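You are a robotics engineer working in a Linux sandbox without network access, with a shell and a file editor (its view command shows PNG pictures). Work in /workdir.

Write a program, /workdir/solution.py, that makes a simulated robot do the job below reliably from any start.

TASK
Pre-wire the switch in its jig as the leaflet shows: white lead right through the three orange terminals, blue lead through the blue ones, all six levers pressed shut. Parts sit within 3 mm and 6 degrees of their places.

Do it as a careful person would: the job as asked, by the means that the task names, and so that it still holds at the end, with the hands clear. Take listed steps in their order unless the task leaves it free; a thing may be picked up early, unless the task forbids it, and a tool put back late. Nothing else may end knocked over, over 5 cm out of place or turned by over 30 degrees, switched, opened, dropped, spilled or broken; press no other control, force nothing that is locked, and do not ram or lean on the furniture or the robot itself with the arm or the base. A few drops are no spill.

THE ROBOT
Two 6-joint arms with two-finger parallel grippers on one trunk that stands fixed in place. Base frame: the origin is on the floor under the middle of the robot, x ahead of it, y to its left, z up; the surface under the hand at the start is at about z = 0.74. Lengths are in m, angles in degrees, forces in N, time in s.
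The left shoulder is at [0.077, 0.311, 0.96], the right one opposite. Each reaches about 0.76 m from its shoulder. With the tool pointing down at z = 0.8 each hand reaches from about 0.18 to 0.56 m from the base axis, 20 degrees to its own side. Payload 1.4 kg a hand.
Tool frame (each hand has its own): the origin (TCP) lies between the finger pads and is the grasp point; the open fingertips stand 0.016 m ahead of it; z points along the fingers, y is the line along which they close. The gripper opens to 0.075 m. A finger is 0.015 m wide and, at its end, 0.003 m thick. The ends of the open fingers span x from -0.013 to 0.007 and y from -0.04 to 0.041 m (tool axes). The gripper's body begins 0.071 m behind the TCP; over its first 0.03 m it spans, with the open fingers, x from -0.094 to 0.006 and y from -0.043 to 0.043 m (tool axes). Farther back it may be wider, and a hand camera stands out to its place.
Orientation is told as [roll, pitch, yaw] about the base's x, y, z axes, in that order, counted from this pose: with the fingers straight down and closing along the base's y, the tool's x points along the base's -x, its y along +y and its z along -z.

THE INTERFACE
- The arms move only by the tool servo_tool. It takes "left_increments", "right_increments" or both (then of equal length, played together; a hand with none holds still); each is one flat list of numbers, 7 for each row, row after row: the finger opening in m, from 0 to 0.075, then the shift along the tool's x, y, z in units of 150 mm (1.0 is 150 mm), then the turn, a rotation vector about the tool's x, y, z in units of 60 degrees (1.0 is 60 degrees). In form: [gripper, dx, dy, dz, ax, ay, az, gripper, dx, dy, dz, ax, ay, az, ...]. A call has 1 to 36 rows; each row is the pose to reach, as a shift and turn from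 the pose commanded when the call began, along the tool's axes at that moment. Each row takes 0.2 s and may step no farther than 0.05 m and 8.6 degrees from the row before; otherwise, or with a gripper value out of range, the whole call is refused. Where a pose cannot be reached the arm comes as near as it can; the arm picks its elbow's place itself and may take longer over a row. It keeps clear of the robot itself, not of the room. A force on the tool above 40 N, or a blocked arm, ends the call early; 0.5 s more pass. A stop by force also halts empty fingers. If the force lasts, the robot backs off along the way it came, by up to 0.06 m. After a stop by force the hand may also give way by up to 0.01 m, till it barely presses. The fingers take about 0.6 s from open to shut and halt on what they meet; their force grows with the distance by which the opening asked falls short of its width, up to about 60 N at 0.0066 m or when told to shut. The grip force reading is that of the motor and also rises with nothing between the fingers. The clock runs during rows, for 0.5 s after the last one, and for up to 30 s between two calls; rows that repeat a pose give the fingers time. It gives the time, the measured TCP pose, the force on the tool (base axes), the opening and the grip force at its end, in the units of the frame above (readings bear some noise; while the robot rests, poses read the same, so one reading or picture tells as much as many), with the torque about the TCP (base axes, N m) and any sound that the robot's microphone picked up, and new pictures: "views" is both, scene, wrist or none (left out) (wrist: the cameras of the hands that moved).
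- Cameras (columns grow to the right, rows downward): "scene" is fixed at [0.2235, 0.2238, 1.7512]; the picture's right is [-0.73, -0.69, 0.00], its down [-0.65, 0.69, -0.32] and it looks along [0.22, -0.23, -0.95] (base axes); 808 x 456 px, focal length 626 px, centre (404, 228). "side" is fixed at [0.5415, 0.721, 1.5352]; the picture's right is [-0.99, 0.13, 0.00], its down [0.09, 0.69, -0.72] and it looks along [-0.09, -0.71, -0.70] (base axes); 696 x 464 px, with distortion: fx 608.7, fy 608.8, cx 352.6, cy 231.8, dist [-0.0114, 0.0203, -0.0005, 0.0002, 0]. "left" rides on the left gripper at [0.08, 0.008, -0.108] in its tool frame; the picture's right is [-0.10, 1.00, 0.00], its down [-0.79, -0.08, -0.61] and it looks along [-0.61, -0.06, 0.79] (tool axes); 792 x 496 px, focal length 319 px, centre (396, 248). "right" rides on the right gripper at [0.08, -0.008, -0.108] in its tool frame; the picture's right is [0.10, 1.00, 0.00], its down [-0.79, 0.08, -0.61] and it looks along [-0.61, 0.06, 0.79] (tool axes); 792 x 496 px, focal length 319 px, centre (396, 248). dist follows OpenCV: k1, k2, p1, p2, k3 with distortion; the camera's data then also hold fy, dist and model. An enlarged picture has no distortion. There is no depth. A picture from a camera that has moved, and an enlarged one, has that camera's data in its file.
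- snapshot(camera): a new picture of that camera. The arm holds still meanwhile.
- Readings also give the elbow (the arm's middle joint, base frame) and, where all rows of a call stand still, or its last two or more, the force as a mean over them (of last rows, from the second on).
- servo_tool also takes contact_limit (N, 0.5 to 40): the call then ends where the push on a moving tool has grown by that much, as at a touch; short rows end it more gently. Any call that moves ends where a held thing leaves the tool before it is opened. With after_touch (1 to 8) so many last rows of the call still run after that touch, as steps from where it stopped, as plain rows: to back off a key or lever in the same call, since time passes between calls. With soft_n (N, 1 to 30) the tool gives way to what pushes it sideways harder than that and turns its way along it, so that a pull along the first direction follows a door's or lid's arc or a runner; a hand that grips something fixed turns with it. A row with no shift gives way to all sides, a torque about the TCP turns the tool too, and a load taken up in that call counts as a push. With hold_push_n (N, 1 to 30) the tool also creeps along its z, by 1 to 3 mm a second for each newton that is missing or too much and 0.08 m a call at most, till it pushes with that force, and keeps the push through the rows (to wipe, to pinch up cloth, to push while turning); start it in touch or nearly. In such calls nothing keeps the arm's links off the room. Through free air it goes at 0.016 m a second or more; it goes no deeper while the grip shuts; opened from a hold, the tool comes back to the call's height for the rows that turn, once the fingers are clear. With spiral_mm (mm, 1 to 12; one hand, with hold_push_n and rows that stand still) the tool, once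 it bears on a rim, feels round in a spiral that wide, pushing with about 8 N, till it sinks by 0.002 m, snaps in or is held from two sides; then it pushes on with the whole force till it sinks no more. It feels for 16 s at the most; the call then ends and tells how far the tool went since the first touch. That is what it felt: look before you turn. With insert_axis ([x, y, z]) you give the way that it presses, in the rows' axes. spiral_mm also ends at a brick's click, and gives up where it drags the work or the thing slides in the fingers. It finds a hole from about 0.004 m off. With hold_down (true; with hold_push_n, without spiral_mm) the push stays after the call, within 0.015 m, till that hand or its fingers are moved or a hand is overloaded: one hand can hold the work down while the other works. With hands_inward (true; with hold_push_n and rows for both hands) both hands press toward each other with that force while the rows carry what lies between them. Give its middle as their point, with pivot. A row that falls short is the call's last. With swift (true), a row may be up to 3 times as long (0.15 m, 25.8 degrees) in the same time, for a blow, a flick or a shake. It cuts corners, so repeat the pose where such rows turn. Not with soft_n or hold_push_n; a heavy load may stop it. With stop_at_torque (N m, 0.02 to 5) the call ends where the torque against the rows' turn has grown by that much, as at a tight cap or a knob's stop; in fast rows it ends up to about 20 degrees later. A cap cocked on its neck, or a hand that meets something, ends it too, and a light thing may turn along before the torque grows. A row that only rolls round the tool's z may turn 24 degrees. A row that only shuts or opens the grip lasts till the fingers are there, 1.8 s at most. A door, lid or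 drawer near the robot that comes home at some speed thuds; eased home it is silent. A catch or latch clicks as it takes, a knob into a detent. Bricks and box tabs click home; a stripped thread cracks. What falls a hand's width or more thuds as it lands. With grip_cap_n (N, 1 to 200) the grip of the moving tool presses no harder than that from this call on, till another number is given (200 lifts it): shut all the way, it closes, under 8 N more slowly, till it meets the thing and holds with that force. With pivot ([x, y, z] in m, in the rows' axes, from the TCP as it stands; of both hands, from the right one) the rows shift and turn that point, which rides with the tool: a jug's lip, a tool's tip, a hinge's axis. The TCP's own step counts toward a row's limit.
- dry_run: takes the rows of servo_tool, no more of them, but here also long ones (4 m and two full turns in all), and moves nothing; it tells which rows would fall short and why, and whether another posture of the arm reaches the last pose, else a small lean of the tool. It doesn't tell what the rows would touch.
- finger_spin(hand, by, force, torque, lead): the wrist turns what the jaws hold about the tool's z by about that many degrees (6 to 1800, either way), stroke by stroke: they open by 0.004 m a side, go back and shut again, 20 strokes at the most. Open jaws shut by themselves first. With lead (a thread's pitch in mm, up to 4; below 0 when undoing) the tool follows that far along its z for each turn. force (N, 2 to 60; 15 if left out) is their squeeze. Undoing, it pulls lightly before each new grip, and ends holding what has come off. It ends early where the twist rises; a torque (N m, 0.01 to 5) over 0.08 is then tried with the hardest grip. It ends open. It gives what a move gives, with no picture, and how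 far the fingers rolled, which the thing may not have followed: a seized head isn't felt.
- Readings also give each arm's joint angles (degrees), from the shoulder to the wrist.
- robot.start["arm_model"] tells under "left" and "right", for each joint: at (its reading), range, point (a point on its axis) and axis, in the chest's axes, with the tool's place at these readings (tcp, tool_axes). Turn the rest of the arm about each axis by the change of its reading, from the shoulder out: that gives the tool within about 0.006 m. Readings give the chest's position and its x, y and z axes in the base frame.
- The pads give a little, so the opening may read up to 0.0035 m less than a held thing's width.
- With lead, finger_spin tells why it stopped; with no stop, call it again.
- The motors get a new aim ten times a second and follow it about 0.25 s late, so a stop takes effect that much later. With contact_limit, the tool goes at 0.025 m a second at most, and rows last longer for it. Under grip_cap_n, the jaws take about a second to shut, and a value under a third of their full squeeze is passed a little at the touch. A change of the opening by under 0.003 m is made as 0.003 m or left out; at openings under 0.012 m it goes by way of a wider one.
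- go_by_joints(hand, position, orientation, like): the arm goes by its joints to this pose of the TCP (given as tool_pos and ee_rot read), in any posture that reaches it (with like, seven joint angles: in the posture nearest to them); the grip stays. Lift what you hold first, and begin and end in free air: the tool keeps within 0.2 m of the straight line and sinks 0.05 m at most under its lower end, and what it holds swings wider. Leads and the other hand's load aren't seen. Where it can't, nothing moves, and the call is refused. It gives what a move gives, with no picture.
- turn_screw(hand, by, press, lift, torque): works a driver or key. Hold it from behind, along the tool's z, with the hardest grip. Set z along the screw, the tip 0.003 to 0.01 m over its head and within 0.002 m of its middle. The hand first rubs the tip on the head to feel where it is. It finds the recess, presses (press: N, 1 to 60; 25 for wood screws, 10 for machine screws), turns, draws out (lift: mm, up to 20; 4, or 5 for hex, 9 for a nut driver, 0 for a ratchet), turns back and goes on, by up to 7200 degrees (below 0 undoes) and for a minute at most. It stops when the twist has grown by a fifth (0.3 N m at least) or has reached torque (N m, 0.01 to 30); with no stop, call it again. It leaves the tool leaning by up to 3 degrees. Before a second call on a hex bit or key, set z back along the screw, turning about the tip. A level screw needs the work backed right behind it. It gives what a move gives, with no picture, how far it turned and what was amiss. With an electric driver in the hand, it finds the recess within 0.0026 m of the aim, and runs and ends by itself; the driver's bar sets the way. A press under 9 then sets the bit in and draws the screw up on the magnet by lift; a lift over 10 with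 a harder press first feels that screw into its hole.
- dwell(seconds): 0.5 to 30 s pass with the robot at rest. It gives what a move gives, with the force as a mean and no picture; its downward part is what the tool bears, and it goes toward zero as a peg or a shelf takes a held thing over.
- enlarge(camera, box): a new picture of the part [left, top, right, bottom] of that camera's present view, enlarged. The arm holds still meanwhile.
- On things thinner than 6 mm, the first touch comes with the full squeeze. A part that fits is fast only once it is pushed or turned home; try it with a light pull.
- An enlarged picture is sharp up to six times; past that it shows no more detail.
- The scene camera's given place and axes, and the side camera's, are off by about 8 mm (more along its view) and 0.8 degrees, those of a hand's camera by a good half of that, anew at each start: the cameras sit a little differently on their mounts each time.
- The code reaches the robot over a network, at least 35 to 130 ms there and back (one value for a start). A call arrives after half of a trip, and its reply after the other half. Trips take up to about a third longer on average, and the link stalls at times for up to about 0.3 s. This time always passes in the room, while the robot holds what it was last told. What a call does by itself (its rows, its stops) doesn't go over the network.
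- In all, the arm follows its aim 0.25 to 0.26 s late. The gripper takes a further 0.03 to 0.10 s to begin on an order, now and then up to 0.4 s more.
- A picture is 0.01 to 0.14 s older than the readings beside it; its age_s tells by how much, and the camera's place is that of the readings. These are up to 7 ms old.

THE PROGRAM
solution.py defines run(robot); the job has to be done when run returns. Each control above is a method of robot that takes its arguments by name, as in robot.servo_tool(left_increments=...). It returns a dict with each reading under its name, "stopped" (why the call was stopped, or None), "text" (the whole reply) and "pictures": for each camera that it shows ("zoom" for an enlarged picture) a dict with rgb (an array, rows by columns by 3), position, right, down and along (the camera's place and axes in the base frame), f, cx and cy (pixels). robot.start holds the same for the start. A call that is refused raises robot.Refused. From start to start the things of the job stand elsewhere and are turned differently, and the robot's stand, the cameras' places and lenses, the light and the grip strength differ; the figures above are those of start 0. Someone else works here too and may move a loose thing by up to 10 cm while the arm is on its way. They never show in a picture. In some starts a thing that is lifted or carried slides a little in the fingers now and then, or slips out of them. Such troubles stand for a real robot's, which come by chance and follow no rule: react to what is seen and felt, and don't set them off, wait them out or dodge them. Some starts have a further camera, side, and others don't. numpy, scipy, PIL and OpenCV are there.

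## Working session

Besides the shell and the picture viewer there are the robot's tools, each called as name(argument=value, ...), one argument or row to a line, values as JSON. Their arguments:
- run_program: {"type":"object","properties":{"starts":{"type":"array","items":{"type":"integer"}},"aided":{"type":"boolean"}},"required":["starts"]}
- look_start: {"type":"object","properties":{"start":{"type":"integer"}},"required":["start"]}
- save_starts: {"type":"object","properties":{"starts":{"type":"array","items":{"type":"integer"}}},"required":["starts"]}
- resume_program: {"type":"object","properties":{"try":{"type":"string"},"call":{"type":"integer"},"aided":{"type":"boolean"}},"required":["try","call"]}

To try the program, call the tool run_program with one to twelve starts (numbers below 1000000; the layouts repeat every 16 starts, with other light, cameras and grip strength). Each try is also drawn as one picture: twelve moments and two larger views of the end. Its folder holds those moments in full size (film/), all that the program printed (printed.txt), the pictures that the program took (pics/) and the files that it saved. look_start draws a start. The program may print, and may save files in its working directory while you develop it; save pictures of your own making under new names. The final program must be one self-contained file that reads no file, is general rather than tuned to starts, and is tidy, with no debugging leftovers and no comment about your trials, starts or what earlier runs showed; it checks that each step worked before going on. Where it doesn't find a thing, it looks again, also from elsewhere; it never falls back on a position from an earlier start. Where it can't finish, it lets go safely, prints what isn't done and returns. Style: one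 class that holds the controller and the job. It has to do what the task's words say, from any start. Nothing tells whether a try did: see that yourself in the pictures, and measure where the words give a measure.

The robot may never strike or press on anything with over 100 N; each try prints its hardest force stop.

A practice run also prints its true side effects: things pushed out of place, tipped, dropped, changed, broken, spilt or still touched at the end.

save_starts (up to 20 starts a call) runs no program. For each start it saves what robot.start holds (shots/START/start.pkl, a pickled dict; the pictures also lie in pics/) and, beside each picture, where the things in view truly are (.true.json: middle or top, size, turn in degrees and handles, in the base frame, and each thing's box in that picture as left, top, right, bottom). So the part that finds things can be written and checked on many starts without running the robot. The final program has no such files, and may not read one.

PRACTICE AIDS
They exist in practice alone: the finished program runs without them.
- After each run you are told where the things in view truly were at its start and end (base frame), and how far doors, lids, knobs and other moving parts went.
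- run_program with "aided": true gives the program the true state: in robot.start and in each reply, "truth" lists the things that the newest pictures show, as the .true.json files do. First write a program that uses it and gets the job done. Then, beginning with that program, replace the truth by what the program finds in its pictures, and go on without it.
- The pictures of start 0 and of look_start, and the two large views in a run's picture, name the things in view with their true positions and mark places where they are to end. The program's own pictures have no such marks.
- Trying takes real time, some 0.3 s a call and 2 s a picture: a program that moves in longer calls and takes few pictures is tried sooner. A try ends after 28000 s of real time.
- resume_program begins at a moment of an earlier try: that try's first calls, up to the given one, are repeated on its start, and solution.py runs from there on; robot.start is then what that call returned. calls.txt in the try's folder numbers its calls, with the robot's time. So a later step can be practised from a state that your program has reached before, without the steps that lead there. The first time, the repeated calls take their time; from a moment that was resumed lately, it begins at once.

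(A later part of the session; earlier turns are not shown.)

```bash
cd /workdir && sed -n 330,521p src/d_job.py
```

```text
    def watch(self, name, hand, home, viewpoints=(None, *VIEWPOINTS)):
        """Measures the hand against the jig with its own camera, and the lead from the side with the other's."""
        self.measure(self.look(hand, 'jig'), 'jig')
        mouth, bearing = carry(self.where('switch'), home[:3, 3]), heading(self.where('switch')) / DEG
        sweep = self.line(hand, [self.feeding(name, home, depth) for depth in (-30, STROKE + 20)], 0.03)
        for point in viewpoints:
            if point is None or self.face(OTHER[hand], mouth, bearing + point[0], point[1], 0.3, sweep):
                view = self.look(OTHER[hand], 'jig', name, margin=0.01)
                if all([self.measure(view, thing) for thing in ('jig', 'switch', name)]):
                    return True
        return False

    def line_up(self, name, hand, home, aim):
        """Brings the lead's tip before the first mouth."""
        for attempt in range(6):
            self.stroke(hand, self.feeding(name, home, -26, *aim), self.feeding(name, home, -2.5, *aim))
            if self.watch(name, hand, home) and norm(self.tip(name)[1:] - aim) < 0.9 + 0.2 * attempt:
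                return
        raise Mishap(f'the {name} lead does not come in line')

    def feed(self, name, hand, home, aim):
        """Pushes the lead on, terminal by terminal. Where it catches, draws it back a little and returns False."""
        for depth in (12, 30, 46, 62):
            if depth > self.tip(name)[0] + 4:
                self.move(hand, self.feeding(name, home, depth, *aim), 0.005, False)
                self.loosen(name, sigmas(1, .5, .5, 0, 1, 1))
                self.loosen('switch', sigmas(1, .3, .3, .3, .3, .3))
                self.watch(name, hand, home, [None] if depth > 30 else [None, *VIEWPOINTS])
                if not self.inside(name, min(depth - 5, THROUGH + 1)):
                    self.move(hand, self.feeding(name, home, self.tip(name)[0] - 11, *aim), 0.005, False)
                    return False
        return True

    def thread(self, name):
        if self.clamped(name):
            raise Mishap(f'a shut lever bars the way of the {name} lead')
        plan = self.route(name)
        hand, begun = plan.hand, plan.final and self.frames[name].parent == 'switch'
        self.pick(name, hand, plan.grasp)
        if not begun:
            self.lift(name, hand)
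        if not plan.final:
            return self.put(name, hand, plan.goals)
        home = inv(self.where('switch')) @ self.choose(name, hand, self.places(name))
        if not begun:
            self.travel(hand, self.feeding(name, home, -30, above=22))
        if not (self.watch(name, hand, home, VIEWPOINTS) or begun):
            raise Mishap(f'the {name} lead cannot be seen in the hand')
        home = inv(self.where('switch')) @ self.choose(name, hand, self.places(name), CRAMPED)
        for aim in AIMS:
            if not self.inside(name, ENTERED):
                self.line_up(name, hand, home, aim)
            if self.feed(name, hand, home, aim):
                self.release(name, hand)
                view = self.look(OTHER[hand], 'jig', name, margin=0.005)
                for thing in ('jig', 'switch', name):
                    self.measure(view, thing)
                return
        raise Mishap(f'the {name} lead keeps catching')

    # ------------------------------------------------------------ the levers

    def pinch(self, lever, lean, turned=0, away=0):
        """The tool's pose that holds the lever by its edges, turned so many degrees toward shut, or so many mm away."""
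        point = on_lever(*lever, LEVER_OPEN - turned, (0, 14.7, 0)) + away * np.array([0, -.5, .87])
        return self.where('switch') @ fingertips(point, 90, lean - lever[0] * turned) @ pose(TIP - PINCH)

    def plan_levers(self, side):
        """The hand, its first lean and its turn (degrees) that best take this side's levers past their dead centre."""
        options = []
        for hand, least, turn in product(HANDS, range(4, 32, 2), (40, 38, 36)):
            lean = least + turn * (side > 0)
            poses = [self.pinch((side, x), lean, turned) for x in BLOCKS[::2] for turned in (0, turn)]
            cost = (40 - turn) / 3 + (max(least + turn - 50, 0) / 8) ** 2
            options.append((cost + max(self.strain(hand, T) for T in poses), hand, lean, turn))
        if min(options)[0] == np.inf:
            raise Mishap('the levers are out of reach')
        return min(options)[1:]

    def read_levers(self, view):
        """Notes of each lever whether the view shows it open or shut, where it tells."""
        eye, T, others = view.T[:3, 3], self.where('switch'), self.others('switch')
        for lever in LEVERS:
            blade, paint = box((-3, 0, 3), np.arange(6, 17), [0]), ORANGE if lever[0] > 0 else BLUE
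            points = carry(T, np.vstack([on_lever(*lever, angle, blade) for angle in (0, LEVER_OPEN)]) * MM)
            shapes = [switch_model(tuple({**self.levers, lever: angle}.values())) for angle in (0, LEVER_OPEN)]
            if_shut, if_open = (cast([(shape, T), *others], eye, points)[1] == paint for shape in shapes)
            rgb = sample(view, project(view, points)[None])[0]
            hues, shown = np.diff(np.log(rgb + 4)), paint_odds(view, rgb)[:, paint] > 0.5
            if (if_shut & if_open).any():
                shown |= norm(hues - np.median(hues[if_shut & if_open], 0), axis=1) < 0.25
            votes = (shown == if_shut)[if_shut != if_open]
            if len(votes) > 5 and not 0.5 < votes.mean() < 0.75:
                self.levers[lever] = 0 if votes.mean() > 0.5 else LEVER_OPEN

    def review(self, hand):
        """Looks at the switch in its jig, at its levers and at the leads in it."""
        view = self.look(hand, 'jig', margin=0.02)
        self.measure(view, 'jig')
        self.loosen('switch', sigmas(1, 1, .2, .2, .2, 1))
        if not self.measure(view, 'switch', least=0.5):
            raise Mishap('the switch is not where it was')
        self.read_levers(view)
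        for name in SIDES:
            if self.frames[name].parent == 'switch':
                self.loosen(name, sigmas(1, 0, 0, 0, 0, 0))
                if not self.measure(view, name):
                    raise Mishap(f'the {name} lead is not where it was')

    def take_lever(self, hand, lever, lean):
        """Pinches the lever by its edges, and tells whether it is held."""
        def line_up():
            self.settle(hand, self.pinch(lever, lean, away=35), self.pinch(lever, lean, away=13), 'switch', (1, 2, 2))

        line_up()
        view = self.look(hand, 'jig')
        self.measure(view, 'jig')
        self.measure(view, 'switch')
        line_up()
        self.move(hand, self.pinch(lever, lean), 0.004, False)
        return apart(self.where(hand), self.pinch(lever, lean))[0] < 0.004 and 0.008 < self.grip(hand) < 0.012

    def press(self, hand, lever, lean, turn):
        """Turns the pinched lever, bearing down on it, past its dead centre, from where it snaps shut."""
        error = inv(self.pinch(lever, lean)) @ self.where(hand)
        arc = self.line(hand, [self.pinch(lever, lean, turned) @ error for turned in np.linspace(0, turn, 25)])
        easing = np.interp(np.linspace(0, turn, len(arc)), (22, 34, 40), (1, .45, .3))
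        shares = [.25, .5, .75, 1, 1, *easing, .25, .15, .04, .04]
        force = self.where('switch')[:3, :3] @ (HOLD_DOWN[lever[0]] * np.array([0, -.46 * lever[0], -.89]))
        self.push(hand, arc[:1] * 5 + arc + arc[-1:] * 4, np.outer(shares, force))
        self.levers[lever] = 0

    def shut_levers(self, name):
        side = SIDES[name]
        hand, lean, turn = self.plan_levers(side)
        self.park(OTHER[hand])
        self.fingers(hand, ASTRIDE)
        vantage = self.pinch((side, 0), lean, turned=14, away=50)
        self.travel(hand, vantage)
        self.review(hand)
        for _ in range(5):
            remaining = [(side, x) for x in BLOCKS if self.levers[side, x]]
            if not (remaining and self.seated() and self.threaded(name)):
                return
            held = self.take_lever(hand, remaining[-1], lean)
            if held:
                self.press(hand, remaining[-1], lean, turn)
            self.fingers(hand, ASTRIDE)
            self.move(hand, self.pinch(remaining[-1], lean, turn * held, 35), free=False)
            self.move(hand, vantage)
            self.review(hand)

    # ------------------------------------------------------------ the whole job

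    def undone(self):
        """(words, action) for each step of the leaflet that is not done, in their order."""
        steps = []
        if not (self.known >= {'jig', 'switch'} and self.seated()):
            steps.append(('seat the switch in the jig', self.seat_switch))
        for name, side in SIDES.items():
            if not (self.known >= {'switch', name} and self.threaded(name)):
                steps.append((f'thread the {name} lead', partial(self.thread, name)))
            if any(self.levers[side, x] for x in BLOCKS):
                steps.append((f'shut the levers on the {name} lead', partial(self.shut_levers, name)))
        return steps

    def attempt(self, action):
        try:
            action()
        except (Mishap, self.robot.Refused) as mishap:
            print('Mishap:', mishap)
            return False
        return True

    def work(self):
        """Goes through the leaflet; after each step or mishap it takes stock and goes on from what it finds."""
        for _ in range(ROUNDS):
            if not any(self.attempt(self.take_stock) for _ in range(4)):
                break
            if not self.undone():
                return
            self.attempt(self.undone()[0][1])
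        if not self.attempt(self.clear_hands):
            for hand in HANDS:
                self.attempt(partial(self.fingers, hand, WIDE))
                self.attempt(partial(self.park, hand))
        for words, _ in self.undone():
            print('Not done:', words)


def run(robot):
    Wiring(robot).work()
```

```bash
cd /workdir && for s in 537 552 312; do echo == $s; grep -aE "FACE|MISHAP|REPLY \[\"|FEED|SLIDE|ROUTE|GRASP" runs/070_start$s/dbg.txt | cut -c1-220; done; cat dev/short.py; cat build.sh
```

```text
== 537
  16.6 FACE left True -26 55 [28.25 27.8  92.52 48.67 89.72  1.6 ]
  25.9 FACE right True 45 55 [45.66 39.36 77.42 42.43 90.22  1.38]
  30.5 ROUTE switch left final 1.6 took 0.1
  67.8 ROUTE white right final 2.0 took 0.2
  90.5 REPLY ["left hand out of reach, approached as far as the arm can: row 11 (row 11: the arm would meet the robot's body; short by 0.008 m and 2.0 degrees)"]
  90.5 MISHAP the left hand fell short
  90.5 FACE left False -20 32 [ 47.61 -39.47 142.47  48.81 114.21  23.45]
  94.5 FACE left True -30 45 [  3.52  18.36  75.73  79.95  68.56 -73.63]
 116.9 FEED True (0, 0.3) from [-4.05 -0.49  0.42] to [53.88  0.99 -0.13]
 225.1 ROUTE blue right final 1.5 took 0.1
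 247.8 FACE left True -20 32 [ 51.96 -30.01 133.58  45.57 107.06  26.93]
 270.2 FEED True (0, 0.3) from [-0.97 -0.14  0.52] to [54.83  1.51 -0.4 ]
== 552
  16.8 FACE left True -23 55 [24.58 42.34 68.8  57.66 89.51  1.03]
  26.8 FACE right True 40 55 [41.3  52.76 54.49 51.64 89.94  1.14]
  31.7 ROUTE switch left final 0.9 took 0.1
  81.9 ROUTE white right final 3.0 took 0.2
 106.0 FACE left True -20 32 [ 37.9  -29.91 147.74  18.86 102.27  13.17]
 128.5 FEED True (0, 0.3) from [-2.4  -0.26  1.28] to [54.58 -0.03  0.37]
 238.3 ROUTE blue right final 2.2 took 0.1
 259.8 REPLY ["left hand out of reach, approached as far as the arm can: row 11 (row 11: the arm would meet the robot's body; short by 0.008 m and 2.0 degrees)"]
 259.8 MISHAP the left hand fell short
 259.8 FACE left False -20 32 [ 33.88 -36.9  142.81  40.99 106.1   10.9 ]
 263.8 FACE left True -30 45 [ -2.74  25.42  80.12  67.69  58.55 -78.56]
 282.1 FEED True (0, 0.3) from [-2.33  0.02  0.39] to [54.7  -0.1   0.72]
== 312
  20.7 FACE left True -23 55 [24.3  40.38 72.28 56.33 89.83  1.18]
  30.8 FACE right True 41 55 [42.08 54.3  51.82 52.28 90.14  1.1 ]
  35.8 ROUTE switch left final 0.8 took 0.1
  78.5 ROUTE white right final 3.0 took 0.2
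 104.2 FACE left True -20 32 [ 36.66 -27.79 147.59  16.52 101.65  12.24]
 118.0 FEED False (0, 0.3) from [-2.65  0.84  0.97] to [-8.66  0.48 -1.12]
 140.4 FEED False (0, 0.8) from [-0.34 -0.04  1.85] to [-8.44  0.41 -0.53]
 149.1 FEED False (0.7, 0.3) from [-1.55  1.11  0.69] to [-9.94  1.2  -2.74]
 167.6 FEED False (-0.7, 0.3) from [-3.1   0.09  0.28] to [-12.01  -0.51  -0.35]
 181.1 FEED False (0, -0.3) from [-2.28 -0.33  0.13] to [-8.93  0.33 -2.52]
 195.5 FEED True (0, 1.3) from [-1.54 -0.64  0.99] to [55.18 -1.03  1.17]
 302.7 ROUTE blue right final 2.3 took 0.1
 327.1 FACE left True -20 32 [ -1.63  17.17  96.25  54.46  57.8  -67.58]
 346.4 FEED True (0, 0.3) from [-3.46 -0.25  0.48] to [55.11  0.47 -0.35]
 351.7 SLIDE blue 3.0 
class X(Dbg):
    def face(self, hand, target, bearing, elevation, distance, sweep=()):
        ok = super().face(hand, target, bearing, elevation, distance, sweep)
        self.say('FACE', hand, ok, round(bearing), elevation, self.joints(hand) / DEG); return ok
def run(robot):
    w = X(robot)
    try: w.work()
    finally: w.flush()
#!/bin/bash
cat src/a_geometry.py src/b_vision.py src/c_control.py src/d_job.py > /tmp/main.py
if [ -n "$1" ]; then sed '/^def run(robot)/,$d' /tmp/main.py | cat - dev/wrap.py "$1" > solution.py; else cp /tmp/main.py solution.py; fi
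python3 -c "import ast;ast.parse(open('solution.py').read())"
```

```bash
cd /workdir && cat dev/wrap.py; awk '$1>78 && $1<200' runs/070_start312/dbg.txt | cut -c1-230
```

```text
import time, pickle, sys
np.set_printoptions(precision=2, suppress=True, linewidth=200)
U = np.repeat([1000, 1 / DEG], 3)
class Dbg(Wiring):
    verbose = False
    def __init__(self, robot):
        self.n = 0; self.lines = []; self.truth = {}; self.log = []
        super().__init__(robot); self.reading = robot.start; self.keep(robot.start)
    def keep(self, r):
        for t in r.get('truth', []): self.truth[t['name']] = t
    def say(self, *a):
        self.lines.append('%6.1f ' % self.reading['time_s'] + ' '.join(str(x) for x in a))
    def flush(self):
        open('dbg.txt', 'w').write('\n'.join(self.lines) + '\n'); pickle.dump(self.log, open('views.pkl', 'wb'))
    def picture(self, camera, about=None, margin=0.015):
        rb = self.robot; me = self
        class P:
            def __getattr__(s, k):
                def f(**kw):
                    r = getattr(rb, k)(**kw); me.keep(r); me.pic = list(r['pictures'].values())[0]; return r
                return f
        self.robot = P()
        try: v = super().picture(camera, about, margin)
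        finally: self.robot = rb
        self.n += 1; v.n = self.n; v.im = v.rgb.astype(np.uint8).copy(); v.png = cv2.imencode('.jpg', self.pic['rgb'][:, :, ::-1], [1, 95])[1]
        cv2.imwrite('v%03d.jpg' % v.n, v.im[:, :, ::-1]); return v
    def snap(self):
        return dict(T={n: self.where(n) for n in self.frames}, P=self.covariance.copy(), levers=dict(self.levers), opening={h: a.opening for h, a in self.arms.items()},
                    q={h: a.q.copy() for h, a in self.arms.items()}, parent={n: f.parent for n, f in self.frames.items()}, truth=dict(self.truth), known=set(self.known))
    def update(self, view, name, starts, least):
        T0 = inv(self.where(view.camera)) @ self.where(name); before = self.snap(); t = time.time()
        S = self.doubt(view.camera, name)[1]
        ok = super().update(view, name, starts, least); f = self.last_fit
        Tc = before['T'][view.camera]; d = twist(inv(Tc @ T0) @ f.T)
        self.say('v%d' % view.n, view.camera, name, 'OK' if ok else 'FAIL', 'share %.2f n %d' % (f.share, f.count), 'inn', d * U, 'sig', np.sqrt(np.diag(S)) * U, 'chi %.1f' % np.sqrt(d @ solve(S, d)))
        v = Record(**vars(view)); v.T = Tc
        e = outline(v, self.shape(name), f.T, [(self.shape(n), before['T'][n]) for n in self.frames if n != name and (n in self.known or n in HANDS)])
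        if len(e.pixels):
            off, w = match(v, e, 3)
            for p, o, k in zip(e.pixels, off, w):
                cv2.circle(view.im, tuple((p * 16).round().astype(int)), 16, (0, 255, 0) if k > .3 and abs(o) < 1.5 else (255, 0, 255) if k > .3 else (255, 0, 0), -1, cv2.LINE_AA, 4)
        cv2.imwrite('v%03d.jpg' % view.n, view.im[:, :, ::-1])
        self.log.append(dict(n=view.n, png=view.png, f=view.f, centre=view.centre, bench=view.bench, camera=view.camera, name=name, ok=ok, share=f.share, before=before, after=self.snap(), S=S, fit=f.T, starts=starts))
        return ok
    def identify(self, view, name, near, *a):
        g = globals(); plain = g['fit']; got = []
        def spy(v, shape, T, others, *b):
            f = plain(v, shape, T, others, *b); got.append((round(float(f.share), 2), round(float(marked(v, shape, f.T, others)), 2))); return f
        g['fit'] = spy
        try: ok = super().identify(view, name, near, *a)
        finally: g['fit'] = plain
        self.say('IDENT', name, ok, near[:2], got[:8], ok and round(heading(self.where(name)) / DEG)); return ok
    def displace(self, name, step):
        self.say('SLIDE', name, round(step[0, 3] * 1000, 1), 'flip' if step[0, 0] < 0 else ''); super().displace(name, step)
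    def best_fit(self, *a):
        self.last_fit = super().best_fit(*a); return self.last_fit
    def read_levers(self, view):
        super().read_levers(view); t = self.truth
        tr = [t.get('%s %s terminal lever' % ({19.5: 'first', 0: 'second', -19.5: 'third'}[x], 'orange' if s > 0 else 'blue'), {}).get('now') for s, x in LEVERS]
        bad = any(a is not None and abs(a - b) > 10 for a, b in zip(tr, self.levers.values()))
        self.say('LEVERS', 'WRONG' if bad else 'ok', view.camera, list(self.levers.values()), tr)
    def note(self, reply):
        super().note(reply); self.keep(reply)
        extra = [k for k in reply if not (k.startswith('stop') or k.startswith('left') or k.startswith('right') or k.startswith('chest') or k in ('time_s', 'text', 'truth', 'pictures', 'stopped'))]
        odd = [l for l in reply['text'].split('\n') if not (l.startswith(('left_', 'right_', 'chest', 'time_s', 'stops so')) or 'joints allow' in l)]
        if odd: self.say('REPLY', odd)
    def report(self, tag, hand, path, **k):
        arm = self.arms[hand]; goal = forward(arm, path[-1])[0]; T = self.where(hand)
        if self.verbose: self.say('  ' + tag, hand, len(path), 'to', goal[:3, 3] * 1000, 'err', (T[:3, 3] - goal[:3, 3]) * 1000, 'dq', (self.joints(hand) - path[-1]) / DEG, 'F', self.reading[hand + '_contact_force'], 'w', round(arm.opening * 1000, 1), k or '')
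    def follow(self, hand, path, *a, **options):
        r = super().follow(hand, path, *a, **options); self.report('follow', hand, path, **options); return r
    def tell(self, name):
        key = {'switch': 'lever-terminal switch', 'white': 'white bridge lead', 'blue': 'blue bridge lead'}[name]
        T = self.where(name); t = self.truth.get(key)
        self.say('TELL', name, carry(T, (0, 0, .014 if name == 'switch' else 0)) * 1000, 'yaw %.1f' % (heading(T) / DEG), 'truth', t and (t['centre'], t['yaw'], t['tilt']), *self.rel(name, key))
    def rel(self, name, key):
        if name == 'switch' or key not in self.truth: return ()
        s = self.truth['lever-terminal switch']; S = pose(s['centre']) @ yawed(s['yaw'] * DEG) @ pose((0, 0, -.014))
        return 'in switch: est', self.seen_from('switch', name)[:3, 3] * 1000, 'true', carry(inv(S), self.truth[key]['centre']) * 1000
    def attempt(self, action):
        f = getattr(action, 'func', action); self.say('STEP', f.__name__, getattr(action, 'args', ''))
        def logged():
            try: action()
            except (Mishap, self.robot.Refused) as e: self.say('MISHAP', e); raise
        return super().attempt(logged)
    def watch(self, name, *a, **k):
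        ok = super().watch(name, *a, **k); self.say('TIP', self.tip(name), *(self.rel(name, name + ' bridge lead') if self.truth else ())); return ok
    def feed(self, name, hand, home, aim):
        before = self.tip(name); ok = super().feed(name, hand, home, aim); self.say('FEED', ok, aim, 'from', before, 'to', self.tip(name)); return ok
    def route(self, name):
        t = time.time(); p = super().route(name); self.say('ROUTE', name, p.hand, 'final' if p.final else 'detour', '%.1f' % p.cost, 'took %.1f' % (time.time() - t)); return p
    def plan_levers(self, side):
        p = super().plan_levers(side); self.say('PLAN', p); return p
    def find(self, name, near):
        self.say('FIND', name, near); super().find(name, near)
        if name in LOOSE: self.tell(name)
    def press(self, hand, lever, *a):
        self.say('PRESS', lever); super().press(hand, lever, *a)
    def push(self, hand, *a):
        self.say('DOWN', twist(inv(self.where('switch')) @ self.where(hand) @ pose(TIP))[:3] * 1000, 'w %.1f' % (self.arms[hand].opening * 1000)); super().push(hand, *a)
        if self.truth:
            self.look(hand, 'switch'); s = self.truth['lever-terminal switch']
            self.say('ST', [round(k['now']) for n, k in sorted(self.truth.items()) if 'terminal lever' in n], s['centre'], 'tilt', s['tilt'])
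  78.5 v20 scene camera switch OK share 0.86 n 413 inn [ 0.03  0.15  1.05 -0.07  0.47 -0.05] sig [0.92 1.62 6.19 0.38 0.38 0.29] chi 1.4
  78.5 LEVERS ok scene camera [60, 60, 60, 60, 60, 60] [60.0, 60.0, 60.0, 60.0, 60.0, 60.0]
  78.5 v21 scene camera white OK share 0.95 n 198 inn [ 1.54 -1.45 -5.05 -0.   -0.09  0.03] sig [10.99 10.32 36.05  0.23  0.72  0.27] chi 0.2
  78.5 v22 scene camera blue OK share 0.96 n 231 inn [ 0.01 -0.02 -0.02  0.01 -0.02  0.  ] sig [11.08 12.07 36.02  0.23  0.72  0.3 ] chi 0.1
  78.5 STEP thread ('white',)
  78.5 ROUTE white right final 3.0 took 0.2
  86.1 v24 right camera jig OK share 0.73 n 87 inn [ 1.28 -3.19 -1.94 -0.32 -0.15  0.08] sig [3.87 4.63 4.74 0.61 0.59 0.47] chi 0.9
  86.1 v24 right camera rack OK share 0.93 n 368 inn [-0.53  1.17  0.38 -0.11  0.2   0.16] sig [1.88 1.01 2.19 0.41 0.45 0.4 ] chi 1.5
  86.1 v24 right camera white OK share 0.95 n 233 inn [ 1.14 -0.4   1.59  0.   -0.16  0.13] sig [7.31 4.03 8.1  0.27 0.74 4.01] chi 0.3
  88.7 v25 right camera jig OK share 0.64 n 30 inn [0.31 0.26 0.26 0.07 0.   0.01] sig [2.35 1.16 1.62 0.29 0.3  0.24] chi 0.4
  88.7 v25 right camera rack OK share 0.81 n 234 inn [-0.4   0.04  0.06  0.03  0.1  -0.11] sig [1.22 0.53 1.5  0.26 0.28 0.19] chi 1.0
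  88.7 v25 right camera white OK share 0.87 n 214 inn [ 0.5  -0.01  0.58  0.   -0.01 -0.15] sig [5.7  0.48 6.11 0.24 0.66 0.21] chi 0.8
 100.0 v26 right camera jig OK share 0.71 n 103 inn [-0.77  1.27  2.61  0.12  0.19 -0.15] sig [2.8  2.44 2.92 0.38 0.39 0.38] chi 1.1
 100.0 STEP travel ('left', array([[-0.67,  0.34,  0.66,  0.29],
 104.2 FACE left True -20 32 [ 36.66 -27.79 147.59  16.52 101.65  12.24]
 104.2 v27 left camera jig OK share 0.88 n 449 inn [ 2.19 -1.66 -1.99 -0.33  0.1   0.05] sig [4.3  3.94 5.95 0.52 0.61 0.5 ] chi 1.4
 104.2 v27 left camera switch OK share 0.88 n 302 inn [ 0.28  0.86 -0.14  0.27  0.02  0.07] sig [0.77 2.36 1.35 0.27 0.27 0.24] chi 1.3
 104.2 v27 left camera white OK share 0.81 n 167 inn [-0.11 -0.25  0.26 -0.    0.4   0.1 ] sig [ 9.27  9.72 12.25  0.3   2.03  0.8 ] chi 0.2
 104.2 TIP [-30.71  -4.93  15.3 ] in switch: est [116.1    7.18  37.81] true [116.   8.  38.]
 108.6 v28 right camera jig OK share 0.80 n 157 inn [-0.15 -0.32  0.01 -0.02 -0.08  0.09] sig [1.99 1.28 1.8  0.29 0.35 0.31] chi 0.4
 108.6 v29 left camera jig OK share 0.89 n 461 inn [-0.51  0.42 -0.09 -0.06  0.06  0.14] sig [0.99 2.38 1.54 0.19 0.18 0.19] chi 1.1
 108.6 v29 left camera switch OK share 0.88 n 304 inn [ 0.19  0.7  -0.25  0.14  0.02  0.03] sig [0.71 2.28 1.21 0.21 0.18 0.2 ] chi 0.8
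 108.6 v29 left camera white OK share 0.84 n 166 inn [-0.75 -0.59  0.82  0.    0.15  0.15] sig [ 7.79  9.44 12.75  0.27  0.83  0.66] chi 0.4
 108.6 TIP [-1.1  -1.45  0.79] in switch: est [86.5  10.11 23.04] true [86. 11. 23.]
 113.4 v30 right camera jig OK share 0.75 n 154 inn [ 0.32  0.43 -0.32 -0.01 -0.05 -0.01] sig [1.91 1.2  1.74 0.27 0.35 0.28] chi 0.6
 113.4 v31 left camera jig OK share 0.89 n 462 inn [-0.08  0.05 -0.03 -0.06  0.02  0.05] sig [0.69 2.27 1.28 0.15 0.15 0.15] chi 0.7
 113.4 v31 left camera switch OK share 0.88 n 302 inn [ 0.15  0.67 -0.29  0.09 -0.    0.02] sig [0.68 2.24 1.18 0.18 0.16 0.18] chi 0.6
 113.4 v31 left camera white OK share 0.91 n 181 inn [-1.53 -1.84  2.8   0.    0.12  0.14] sig [ 7.69  9.39 12.92  0.27  0.79  0.61] chi 0.5
 113.4 TIP [-2.65  0.84  0.97] in switch: est [88.05 11.99 23.64] true [88. 12. 24.]
 115.7 v32 right camera jig OK share 0.78 n 180 inn [-0.93 -1.01  0.23 -0.04  0.    0.15] sig [1.62 0.83 1.37 0.23 0.32 0.24] chi 1.7
 115.7 v33 left camera jig OK share 0.88 n 456 inn [ 0.01  0.07  0.02 -0.04  0.01  0.04] sig [0.67 2.24 1.27 0.14 0.14 0.14] chi 0.5
 115.7 v33 left camera switch OK share 0.89 n 304 inn [-0.28  0.81 -0.23  0.11  0.   -0.03] sig [1.21 2.24 1.2  0.34 0.33 0.34] chi 0.8
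 115.7 v33 left camera white OK share 0.77 n 144 inn [-0.03 -0.14  0.57 -0.    0.11  0.23] sig [ 7.2   9.47 12.99  0.26  1.25  1.15] chi 0.4
 115.7 TIP [ 3.43  0.45 -0.17] in switch: est [81.95 11.01 23.5 ] true [82. 11. 24.]
 118.0 FEED False (0, 0.3) from [-2.65  0.84  0.97] to [-8.66  0.48 -1.12]
 122.1 v34 right camera jig OK share 0.79 n 146 inn [ 1.33  0.68  0.34  0.02 -0.07 -0.07] sig [1.98 1.38 1.91 0.27 0.34 0.27] chi 0.9
 122.1 v35 left camera jig OK share 0.88 n 456 inn [-0.2  -0.21 -0.34 -0.09  0.03  0.03] sig [0.97 2.29 1.49 0.16 0.16 0.16] chi 0.6
 122.1 v35 left camera switch OK share 0.88 n 301 inn [ 0.35  0.61 -0.34  0.03  0.01 -0.06] sig [0.7  2.22 1.18 0.22 0.19 0.25] chi 0.7
 122.1 v35 left camera white OK share 0.70 n 140 inn [-0.09  0.1  -0.46 -0.01  0.22  0.07] sig [ 7.67  9.35 12.9   0.26  1.04  0.77] chi 0.6
 122.1 TIP [-2.96 -1.2  -0.77] in switch: est [88.36  9.91 21.7 ] true [87.  9. 22.]
 126.8 v36 right camera jig OK share 0.74 n 155 inn [-0.06 -0.22 -0.45 -0.03 -0.04  0.02] sig [1.84 1.17 1.69 0.25 0.33 0.26] chi 0.3
 126.8 v37 left camera jig OK share 0.89 n 465 inn [-0.08 -0.07  0.15 -0.06 -0.    0.02] sig [0.67 2.21 1.25 0.14 0.14 0.14] chi 0.7
 126.8 v37 left camera switch OK share 0.88 n 302 inn [ 0.19  0.56 -0.22  0.01  0.   -0.03] sig [0.67 2.21 1.17 0.19 0.16 0.21] chi 0.5
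 126.8 v37 left camera white OK share 0.87 n 173 inn [-1.34 -1.56  2.75 -0.    0.17  0.1 ] sig [ 7.65  9.41 12.84  0.26  0.97  0.71] chi 1.0
 126.8 TIP [-2.62 -0.21  2.42] in switch: est [88.02 10.83 24.66] true [87. 10. 25.]
 131.3 v38 right camera jig OK share 0.77 n 146 inn [-0.43 -0.31  0.6   0.01  0.    0.05] sig [1.82 1.17 1.68 0.25 0.33 0.25] chi 0.7
 131.3 v39 left camera jig OK share 0.88 n 457 inn [-0.01  0.05  0.05 -0.03 -0.01  0.01] sig [0.96 2.27 1.48 0.16 0.15 0.15] chi 0.3
 131.3 v39 left camera switch OK share 0.88 n 301 inn [ 0.22  0.58 -0.31  0.01 -0.   -0.02] sig [0.68 2.2  1.17 0.17 0.16 0.19] chi 0.4
 131.3 v39 left camera white OK share 0.82 n 163 inn [-1.93 -2.33  3.08  0.    0.07  0.1 ] sig [ 7.74  9.33 12.88  0.26  0.91  0.67] chi 0.4
 131.3 TIP [-3.27 -1.   -0.29] in switch: est [88.67 10.32 22.17] true [88. 10. 22.]
 135.8 v40 right camera jig OK share 0.79 n 169 inn [ 0.63  0.34 -0.18 -0.03 -0.02 -0.05] sig [1.81 1.18 1.69 0.25 0.32 0.25] chi 0.6
 135.8 v41 left camera jig OK share 0.88 n 459 inn [-0.03 -0.01  0.1  -0.03 -0.01  0.01] sig [0.66 2.2  1.24 0.13 0.14 0.14] chi 0.5
 135.8 v41 left camera switch OK share 0.88 n 302 inn [ 0.17  0.51 -0.21  0.01 -0.   -0.02] sig [0.66 2.19 1.16 0.16 0.15 0.18] chi 0.4
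 135.8 v41 left camera white OK share 0.79 n 154 inn [-1.21 -1.37  1.92  0.    0.09  0.08] sig [ 7.65  9.4  12.82  0.25  0.86  0.63] chi 0.3
 135.8 TIP [-0.34 -0.04  1.85] in switch: est [85.74 11.37 24.24] true [85. 11. 24.]
 138.1 v42 right camera jig OK share 0.75 n 183 inn [-1.19 -0.61  0.12 -0.01  0.03  0.11] sig [1.57 0.85 1.37 0.22 0.3  0.22] chi 1.3
 138.1 v43 left camera jig OK share 0.88 n 456 inn [-0.36  0.06  0.08 -0.03 -0.    0.02] sig [0.96 2.26 1.48 0.15 0.15 0.15] chi 0.6
 138.1 v43 left camera switch OK share 0.82 n 281 inn [ 0.05  1.06  0.12 -0.79 -0.06  0.  ] sig [1.21 2.21 1.2  0.34 0.33 0.35] chi 2.9
 138.1 v43 left camera white OK share 0.87 n 162 inn [-1.09 -1.98  2.87 -0.    0.25  0.12] sig [ 7.08  9.52 13.01  0.25  1.29  1.17] chi 0.5
 138.1 TIP [ 3.08  0.03 -0.33] in switch: est [82.3  10.34 23.56] true [83. 10. 24.]
 140.4 FEED False (0, 0.8) from [-0.34 -0.04  1.85] to [-8.44  0.41 -0.53]
 144.5 v44 right camera jig OK share 0.71 n 163 inn [ 1.28  1.01 -0.34  0.02 -0.05 -0.12] sig [1.95 1.39 1.92 0.27 0.33 0.26] chi 1.1
 144.5 v45 left camera jig OK share 0.88 n 458 inn [-0.01 -0.08  0.03 -0.02 -0.01 -0.  ] sig [0.67 2.19 1.24 0.13 0.14 0.13] chi 0.2
 144.5 v45 left camera switch OK share 0.89 n 304 inn [ 0.17  0.2  -0.57  0.36  0.06  0.02] sig [0.68 2.21 1.13 0.26 0.2  0.25] chi 2.7
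 144.5 v45 left camera white OK share 0.77 n 151 inn [-1.24 -1.31  1.73 -0.    0.19  0.05] sig [ 7.64  9.61 12.79  0.25  1.07  0.8 ] chi 0.5
 144.5 TIP [-1.55  1.11  0.69] in switch: est [86.95 12.21 23.03] true [87. 12. 23.]
 146.8 v46 right camera jig OK share 0.71 n 173 inn [-1.33 -1.11  0.08 -0.03  0.01  0.14] sig [1.57 0.82 1.34 0.22 0.3  0.22] chi 2.0
 146.8 v47 left camera jig OK share 0.88 n 459 inn [-0.01 -0.1   0.12 -0.03 -0.01 -0.01] sig [0.66 2.18 1.23 0.13 0.13 0.13] chi 0.4
 146.8 v47 left camera switch OK share 0.88 n 300 inn [ 0.18  0.44 -0.44  0.35 -0.    0.02] sig [1.2  2.22 1.18 0.36 0.34 0.37] chi 1.2
 146.8 v47 left camera white OK share 0.83 n 154 inn [-2.35 -3.13  4.66 -0.    0.16  0.05] sig [ 7.17  9.61 12.96  0.25  1.4   1.24] chi 0.6
 146.8 TIP [ 2.04  0.72 -0.92] in switch: est [83.34 11.02 22.98] true [84. 11. 23.]
 149.1 FEED False (0.7, 0.3) from [-1.55  1.11  0.69] to [-9.94  1.2  -2.74]
 153.3 v48 right camera jig OK share 0.76 n 149 inn [ 0.97  0.52 -0.07  0.02 -0.08 -0.04] sig [1.97 1.41 1.94 0.27 0.33 0.26] chi 0.7
 153.3 v49 left camera jig OK share 0.88 n 462 inn [ 0.02 -0.13  0.53 -0.   -0.01 -0.01] sig [0.96 2.25 1.47 0.15 0.15 0.15] chi 0.5
 153.3 v49 left camera switch OK share 0.89 n 301 inn [ 0.1   0.38 -0.23  0.08  0.    0.  ] sig [0.7  2.21 1.17 0.23 0.19 0.25] chi 0.4
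 153.3 v49 left camera white OK share 0.79 n 156 inn [-1.87 -2.24  2.93 -0.01  0.15 -0.01] sig [ 7.68  9.39 12.84  0.25  1.16  0.87] chi 0.5
 153.3 TIP [-2.04 -1.76  0.  ] in switch: est [87.44  9.36 22.39] true [88.  9. 23.]
 158.0 v50 right camera jig OK share 0.83 n 153 inn [ 0.64  0.57  0.14  0.01 -0.02 -0.07] sig [1.82 1.2  1.7  0.25 0.32 0.25] chi 0.6
 158.0 v51 left camera jig OK share 0.88 n 458 inn [-0.08 -0.29  0.25 -0.04 -0.01 -0.  ] sig [0.66 2.18 1.23 0.13 0.13 0.13] chi 0.5
 158.0 v51 left camera switch OK share 0.88 n 299 inn [ 0.08  0.28 -0.12  0.04 -0.   -0.01] sig [0.67 2.2  1.16 0.19 0.16 0.21] chi 0.3
 158.0 v51 left camera white OK share 0.75 n 148 inn [-2.08 -2.47  3.33 -0.    0.1   0.03] sig [ 7.7   9.3  12.87  0.25  1.06  0.79] chi 0.3
 158.0 TIP [-2.39 -2.42 -0.18] in switch: est [87.79  8.83 22.44] true [88.  8. 23.]
 162.5 v52 right camera jig OK share 0.65 n 149 inn [-0.14 -0.36 -0.04 -0.03 -0.03  0.01] sig [1.81 1.18 1.68 0.25 0.31 0.25] chi 0.4
 162.5 v53 left camera jig OK share 0.88 n 461 inn [-0.04 -0.28  0.27 -0.03 -0.01 -0.01] sig [0.66 2.17 1.23 0.13 0.13 0.13] chi 0.7
 162.5 v53 left camera switch OK share 0.89 n 301 inn [ 0.1   0.26 -0.08  0.02  0.   -0.01] sig [0.66 2.19 1.15 0.17 0.15 0.19] chi 0.4
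 162.5 v53 left camera white OK share 0.84 n 166 inn [-2.88 -3.5   4.93 -0.    0.12  0.04] sig [ 7.65  9.43 12.91  0.25  0.99  0.73] chi 0.5
 162.5 TIP [-3.1   0.09  0.28] in switch: est [88.5  11.02 22.72] true [89. 11. 23.]
 165.2 v54 right camera jig OK share 0.75 n 157 inn [-2.14 -1.28  0.03 -0.01  0.04  0.16] sig [1.56 0.85 1.36 0.22 0.29 0.22] chi 2.6
 165.2 v55 left camera jig OK share 0.88 n 459 inn [-0.07 -0.29  0.18 -0.03 -0.01 -0.01] sig [0.65 2.17 1.22 0.13 0.13 0.13] chi 0.3
 165.2 v55 left camera switch OK share 0.89 n 302 inn [ 0.17  0.35 -0.24  0.04 -0.03  0.06] sig [1.2  2.21 1.19 0.34 0.33 0.35] chi 0.3
 165.2 v55 left camera white OK share 0.81 n 154 inn [-2.85 -4.36  6.58 -0.   -0.03  0.12] sig [ 7.02  9.49 13.3   0.25  1.36  1.21] chi 0.8
 165.2 TIP [-0.03  3.65 -2.42] in switch: est [85.39 13.1  21.87] true [86. 13. 22.]
 167.6 FEED False (-0.7, 0.3) from [-3.1   0.09  0.28] to [-12.01  -0.51  -0.35]
 171.6 v56 right camera jig OK share 0.72 n 156 inn [ 1.55  1.45 -0.02  0.05 -0.03 -0.19] sig [1.94 1.39 1.91 0.27 0.33 0.26] chi 1.4
 171.6 v57 left camera jig OK share 0.88 n 462 inn [-0.02 -0.21  0.23 -0.01 -0.01 -0.01] sig [0.65 2.17 1.22 0.13 0.13 0.13] chi 0.7
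 171.6 v57 left camera switch OK share 0.88 n 299 inn [ 0.12  0.27 -0.08  0.01  0.   -0.  ] sig [0.68 2.19 1.16 0.22 0.19 0.24] chi 0.4
 171.6 v57 left camera white OK share 0.77 n 149 inn [-2.36 -2.66  3.48 -0.    0.13  0.04] sig [ 7.7   9.32 12.89  0.25  1.15  0.83] chi 0.5
 171.6 TIP [-0.26 -1.28 -0.11] in switch: est [85.65 10.06 22.11] true [86. 11. 22.]
 176.3 v58 right camera jig OK share 0.64 n 149 inn [-0.33 -0.61 -0.   -0.05 -0.01  0.04] sig [1.8  1.18 1.67 0.25 0.31 0.25] chi 0.6
 176.3 v59 left camera jig OK share 0.87 n 458 inn [ 0.01 -0.18  0.19 -0.   -0.02 -0.02] sig [0.65 2.17 1.22 0.13 0.13 0.13] chi 0.7
 176.3 v59 left camera switch OK share 0.89 n 302 inn [ 0.11  0.22 -0.09  0.01  0.    0.  ] sig [0.67 2.19 1.16 0.19 0.16 0.21] chi 0.3
 176.3 v59 left camera white OK share 0.76 n 148 inn [-2.56 -2.92  4.04  0.    0.03  0.01] sig [ 7.67  9.41 12.9   0.25  1.06  0.77] chi 0.4
 176.3 TIP [-2.28 -0.33  0.13] in switch: est [87.68 10.59 22.55] true [88. 11. 23.]
 178.8 v60 right camera jig OK share 0.73 n 178 inn [-1.06 -0.6  -0.29 -0.04  0.02  0.09] sig [1.55 0.84 1.35 0.22 0.29 0.22] chi 1.1
 178.8 v61 left camera jig OK share 0.88 n 461 inn [-0.02 -0.22  0.2  -0.01 -0.01 -0.01] sig [0.65 2.17 1.22 0.13 0.13 0.13] chi 0.6
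 178.8 v61 left camera switch OK share 0.89 n 304 inn [ 0.07  0.33 -0.09  0.    0.01 -0.03] sig [1.2  2.2  1.19 0.34 0.34 0.35] chi 0.3
 178.8 v61 left camera white OK share 0.82 n 160 inn [-3.62 -5.04  7.34 -0.    0.15  0.  ] sig [ 7.15  9.42 13.06  0.25  1.4   1.23] chi 0.7
 178.8 TIP [ 2.77 -0.29 -0.12] in switch: est [82.6   9.99 23.84] true [83. 10. 24.]
 181.1 FEED False (0, -0.3) from [-2.28 -0.33  0.13] to [-8.93  0.33 -2.52]
 185.1 v62 right camera jig OK share 0.67 n 154 inn [ 0.84  1.36  0.03  0.07 -0.   -0.15] sig [1.95 1.39 1.92 0.27 0.32 0.26] chi 1.2
 185.1 v63 left camera jig OK share 0.88 n 459 inn [-0.05 -0.52 -0.11 -0.08  0.01 -0.02] sig [0.95 2.23 1.46 0.15 0.15 0.15] chi 0.6
 185.1 v63 left camera switch OK share 0.88 n 298 inn [ 0.05  0.33 -0.21 -0.02 -0.   -0.02] sig [0.7  2.2  1.17 0.22 0.19 0.25] chi 0.3
 185.1 v63 left camera white OK share 0.78 n 151 inn [-2.83 -3.38  4.58 -0.    0.07 -0.03] sig [ 7.72  9.34 12.9   0.25  1.17  0.86] chi 0.5
 185.1 TIP [-1.54 -0.64  0.99] in switch: est [86.94 10.67 23.54] true [87. 10. 24.]
 187.6 v64 right camera jig OK share 0.76 n 209 inn [ 0.16 -0.15 -0.33 -0.04  0.01  0.01] sig [1.53 0.82 1.33 0.22 0.29 0.22] chi 0.4
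 187.6 v65 left camera jig OK share 0.87 n 456 inn [-0.05 -0.22  0.16 -0.04 -0.01 -0.  ] sig [0.66 2.17 1.22 0.13 0.13 0.13] chi 0.4
 187.6 v65 left camera switch OK share 0.89 n 303 inn [ 0.08  0.35 -0.17 -0.02 -0.01 -0.01] sig [1.2  2.21 1.2  0.35 0.34 0.37] chi 0.2
 187.6 v65 left camera white OK share 0.81 n 138 inn [-3.31 -4.21  5.51  0.    0.08 -0.  ] sig [ 7.17  9.43 12.84  0.25  1.46  1.27] chi 0.5
 187.6 TIP [12.41 -1.11  1.39] in switch: est [72.99  9.97 23.77] true [73. 10. 24.]
 190.2 v66 right camera jig OK share 0.80 n 257 inn [ 0.23  0.75  0.42  0.03  0.11 -0.07] sig [1.47 0.84 1.36 0.21 0.28 0.21] chi 1.0
 190.2 v67 left camera jig OK share 0.87 n 454 inn [-0.04 -0.16  0.06 -0.03 -0.01 -0.  ] sig [0.65 2.16 1.22 0.13 0.13 0.13] chi 0.3
 190.2 v67 left camera switch OK share 0.88 n 301 inn [ 0.15  0.32 -0.23 -0.01  0.   -0.03] sig [1.21 2.22 1.2  0.37 0.35 0.39] chi 0.2
 190.2 v67 left camera white OK share 0.68 n 100 inn [-3.28 -4.49  5.82  0.   -0.03  0.05] sig [ 6.49  9.42 12.86  0.24  1.57  1.34] chi 0.6
 190.2 TIP [29.82 -1.11  1.52] in switch: est [55.58  9.98 24.08] true [56. 10. 24.]
 192.8 v68 right camera jig OK share 0.81 n 301 inn [-0.6  -0.98 -0.18 -0.04  0.04  0.1 ] sig [1.39 0.82 1.36 0.21 0.27 0.2 ] chi 1.4
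 192.8 v69 left camera jig OK share 0.88 n 455 inn [-0.54 -0.1   0.22 -0.03  0.05  0.05] sig [0.96 2.23 1.46 0.15 0.15 0.15] chi 0.9
 192.8 v69 left camera switch OK share 0.88 n 297 inn [ 0.05  0.43 -0.2   0.01  0.02 -0.04] sig [1.22 2.24 1.22 0.37 0.36 0.39] chi 0.2
 192.8 v69 left camera white OK share 0.46 n 52 inn [-0.91 -1.93  2.71 -0.    0.09 -0.2 ] sig [ 5.87  9.46 12.85  0.24  1.67  1.4 ] chi 0.4
 192.8 TIP [44.98 -1.1   1.53] in switch: est [40.42  9.94 23.95] true [41. 10. 24.]
 195.5 v70 right camera jig OK share 0.84 n 329 inn [-1.03 -0.63  0.09  0.    0.03  0.08] sig [1.35 0.83 1.39 0.21 0.25 0.19] chi 1.3
 195.5 v71 left camera jig OK share 0.88 n 461 inn [-0.1  -0.24  0.18 -0.03  0.02  0.  ] sig [0.66 2.17 1.22 0.13 0.13 0.13] chi 0.4
 195.5 v71 left camera switch OK share 0.87 n 283 inn [ 0.18  0.06  0.32 -0.34 -0.65 -0.16] sig [1.21 2.24 1.21 0.37 0.35 0.39] chi 2.3
 195.5 v71 left camera white OK share 0.58 n 54 inn [-1.95 -3.44  5.09 -0.   -0.04 -0.09] sig [ 5.26  9.49 12.91  0.24  1.76  1.48] chi 0.5
 195.5 TIP [55.18 -1.03  1.17] in switch: est [30.22  9.8  24.26] true [31. 11. 25.]
 195.5 FEED True (0, 1.3) from [-1.54 -0.64  0.99] to [55.18 -1.03  1.17]
```

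```bash
cd /workdir && ls runs | wc -l; for f in $(ls -d runs/0[4-7]*); do [ -f $f/dbg.txt ] && grep -aH "FEED" $f/dbg.txt; done | sed 's/runs\///; s/\/dbg.txt//' | awk '{print}' | grep -c True; for f in $(ls -d runs/0[4-7]*); do [ -f $f/dbg.txt ] && grep -aH -B1 "FEED False" $f/dbg.txt; done | grep -v '^--' | sed 's/runs\///; s/\/dbg.txt//' | cut -c1-150
```

```text
190
108
051_start408- 355.9 TIP [-49.89  -0.79   0.01] in switch: est [19.29 10.41 22.32] true [75. 11. 22.]
051_start408: 385.1 FEED False (0, 0.3) from [-2.53 -0.64  1.22] to [-83.18  -2.96  -9.07]
054_start408- 122.8 TIP [ 2.98  1.94 -0.91] in switch: est [82.41 12.06 22.18] true [82. 11. 23.]
054_start408: 125.2 FEED False (0, 0.3) from [-2.86 -0.06  0.56] to [-9.43 -0.14 -3.3 ]
055_start344- 169.2 TIP [ 1.4   1.99 -1.85] in switch: est [83.97 11.98 22.41] true [84. 12. 23.]
055_start344: 171.5 FEED False (0, 0.3) from [-3.41  0.69  1.13] to [-10.94  -2.2   -3.32]
056_start344- 177.7 TIP [ 3.57 -0.52  0.17] in switch: est [81.81  9.7  23.69] true [82. 11. 23.]
056_start344: 180.2 FEED False (0, 0.3) from [-2.07 -0.26 -0.02] to [-10.2   -0.16  -2.75]
056_start344- 264.3 TIP [51.83  0.94 -0.01] in switch: est [33.55 11.39 23.8 ] true [34. 11. 24.]
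056_start344: 266.7 FEED False (0, 0.3) from [11.53 -0.12  0.88] to [39.74  0.39 -1.76]
056_start344- 270.9 TIP [51.68  0.28 -0.51] in switch: est [33.71 10.46 22.7 ] true [34. 10. 24.]
056_start344: 273.4 FEED False (0, 0.8) from [39.74  0.39 -1.76] to [40.01  1.22 -2.16]
056_start344- 277.7 TIP [51.91  1.32  1.43] in switch: est [33.48 11.14 24.18] true [34. 10. 24.]
056_start344: 280.1 FEED False (0.7, 0.3) from [40.01  1.22 -2.16] to [42.1   1.92  0.52]
056_start344- 282.3 TIP [52.19  0.99  1.71] in switch: est [33.2  10.91 24.7 ] true [33. 10. 25.]
056_start344: 284.6 FEED False (-0.7, 0.3) from [42.1   1.92  0.52] to [41.9   1.74  0.37]
056_start344- 288.6 TIP [51.87  1.66  0.32] in switch: est [33.48 12.35 25.03] true [34. 10. 26.]
056_start344: 291.0 FEED False (0, -0.3) from [41.9   1.74  0.37] to [40.38  1.53 -2.25]
056_start344- 294.9 TIP [51.24  0.56  1.72] in switch: est [34.15 10.7  25.28] true [35. 10. 25.]
056_start344: 297.4 FEED False (0, 1.3) from [40.38  1.53 -2.25] to [36.62  1.12 -0.59]
056_start344- 483.9 TIP [ 0.19  3.66 -2.34] in switch: est [85.17 -8.55 21.94] true [86. -9. 22.]
056_start344: 486.2 FEED False (0, 0.3) from [-2.53 -0.37  0.91] to [-11.36  -0.41  -3.65]
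058_start346- 114.2 TIP [ 3.31  0.94 -0.41] in switch: est [82.08 11.26 23.09] true [83. 11. 23.]
058_start346: 116.4 FEED False (0, 0.3) from [-1.69  0.04  0.07] to [-8.64  0.34 -2.59]
058_start351- 114.9 TIP [ 3.41  1.08 -0.4 ] in switch: est [81.97 10.96 23.17] true [83. 11. 23.]
058_start351: 117.1 FEED False (0, 0.3) from [-3.47  0.47  0.09] to [-7.84 -0.42 -4.63]
064_start520- 132.0 TIP [ 2.9   1.18 -0.78] in switch: est [82.49 11.44 22.83] true [83. 11. 23.]
064_start520: 134.3 FEED False (0, 0.3) from [-3.02  0.68  0.41] to [-8.44  0.15  0.13]
064_start521- 115.7 TIP [28.78 -3.35  9.74] in switch: est [56.38  9.32 27.15] true [57. 11. 23.]
064_start521: 118.4 FEED False (0, 0.3) from [-2.24 -0.01  0.37] to [19.92  0.85  3.89]
069_start312- 128.0 TIP [51.63  0.85  0.31] in switch: est [33.76 11.1  23.02] true [34. 11. 24.]
069_start312: 130.7 FEED False (0, 0.3) from [-1.87 -0.2   1.  ] to [43.85  1.5   0.11]
069_start312- 132.7 TIP [52.57  0.36  1.64] in switch: est [32.83 11.28 24.22] true [33. 11. 25.]
069_start312: 135.3 FEED False (0, 0.8) from [43.85  1.5   0.11] to [41.43  0.82 -2.18]
069_start312- 140.0 TIP [51.35  0.99  0.03] in switch: est [34.04 11.91 23.88] true [34. 11. 24.]
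069_start312: 142.5 FEED False (0.7, 0.3) from [41.43  0.82 -2.18] to [41.08  1.51 -0.64]
069_start312- 147.0 TIP [50.45  1.54  0.02] in switch: est [34.93 11.56 23.78] true [35. 11. 25.]
069_start312: 149.4 FEED False (-0.7, 0.3) from [41.08  1.51 -0.64] to [39.56  1.41 -0.69]
069_start312- 153.6 TIP [49.32  1.21  0.21] in switch: est [36.05 11.48 24.15] true [36. 13. 23.]
069_start312: 156.6 FEED False (0, -0.3) from [39.56  1.41 -0.69] to [44.96  1.85 -0.01]
069_start312- 158.6 TIP [47.99  1.16 -0.11] in switch: est [37.4  12.67 22.9 ] true [37. 11. 23.]
069_start312: 161.3 FEED False (0, 1.3) from [44.96  1.85 -0.01] to [36.98  0.74 -0.37]
069_start312- 200.8 TIP [49.21  0.93  0.25] in switch: est [36.19 11.44 22.99] true [36. 12. 24.]
069_start312: 203.5 FEED False (0, 0.3) from [36.71 -0.52  1.  ] to [36.84  0.38 -0.71]
069_start312- 207.8 TIP [49.44  1.64  0.08] in switch: est [35.93 12.   24.4 ] true [36. 11. 26.]
069_start312: 210.2 FEED False (0, 0.8) from [36.84  0.38 -0.71] to [37.22  0.15 -0.4 ]
069_start312- 214.7 TIP [49.02  1.19  0.11] in switch: est [36.37 11.54 23.88] true [36. 11. 24.]
069_start312: 217.2 FEED False (0.7, 0.3) from [37.22  0.15 -0.4 ] to [35.88  0.62  0.01]
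069_start312- 221.7 TIP [48.45  1.92 -0.01] in switch: est [36.92 12.1  23.99] true [37. 11. 25.]
069_start312: 224.2 FEED False (-0.7, 0.3) from [35.88  0.62  0.01] to [36.25  1.11 -0.39]
069_start312- 228.3 TIP [49.18  1.29  1.34] in switch: est [36.22 11.77 23.93] true [36. 11. 26.]
069_start312: 230.9 FEED False (0, -0.3) from [36.25  1.11 -0.39] to [37.12  0.71 -1.02]
069_start312- 235.4 TIP [48.31  2.43 -0.32] in switch: est [37.05 12.67 24.07] true [37. 11. 26.]
069_start312: 237.7 FEED False (0, 1.3) from [37.12  0.71 -1.02] to [34.09  1.49 -1.21]
070_start312- 115.7 TIP [ 3.43  0.45 -0.17] in switch: est [81.95 11.01 23.5 ] true [82. 11. 24.]
070_start312: 118.0 FEED False (0, 0.3) from [-2.65  0.84  0.97] to [-8.66  0.48 -1.12]
070_start312- 138.1 TIP [ 3.08  0.03 -0.33] in switch: est [82.3  10.34 23.56] true [83. 10. 24.]
070_start312: 140.4 FEED False (0, 0.8) from [-0.34 -0.04  1.85] to [-8.44  0.41 -0.53]
070_start312- 146.8 TIP [ 2.04  0.72 -0.92] in switch: est [83.34 11.02 22.98] true [84. 11. 23.]
070_start312: 149.1 FEED False (0.7, 0.3) from [-1.55  1.11  0.69] to [-9.94  1.2  -2.74]
070_start312- 165.2 TIP [-0.03  3.65 -2.42] in switch: est [85.39 13.1  21.87] true [86. 13. 22.]
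070_start312: 167.6 FEED False (-0.7, 0.3) from [-3.1   0.09  0.28] to [-12.01  -0.51  -0.35]
070_start312- 178.8 TIP [ 2.77 -0.29 -0.12] in switch: est [82.6   9.99 23.84] true [83. 10. 24.]
070_start312: 181.1 FEED False (0, -0.3) from [-2.28 -0.33  0.13] to [-8.93  0.33 -2.52]
```

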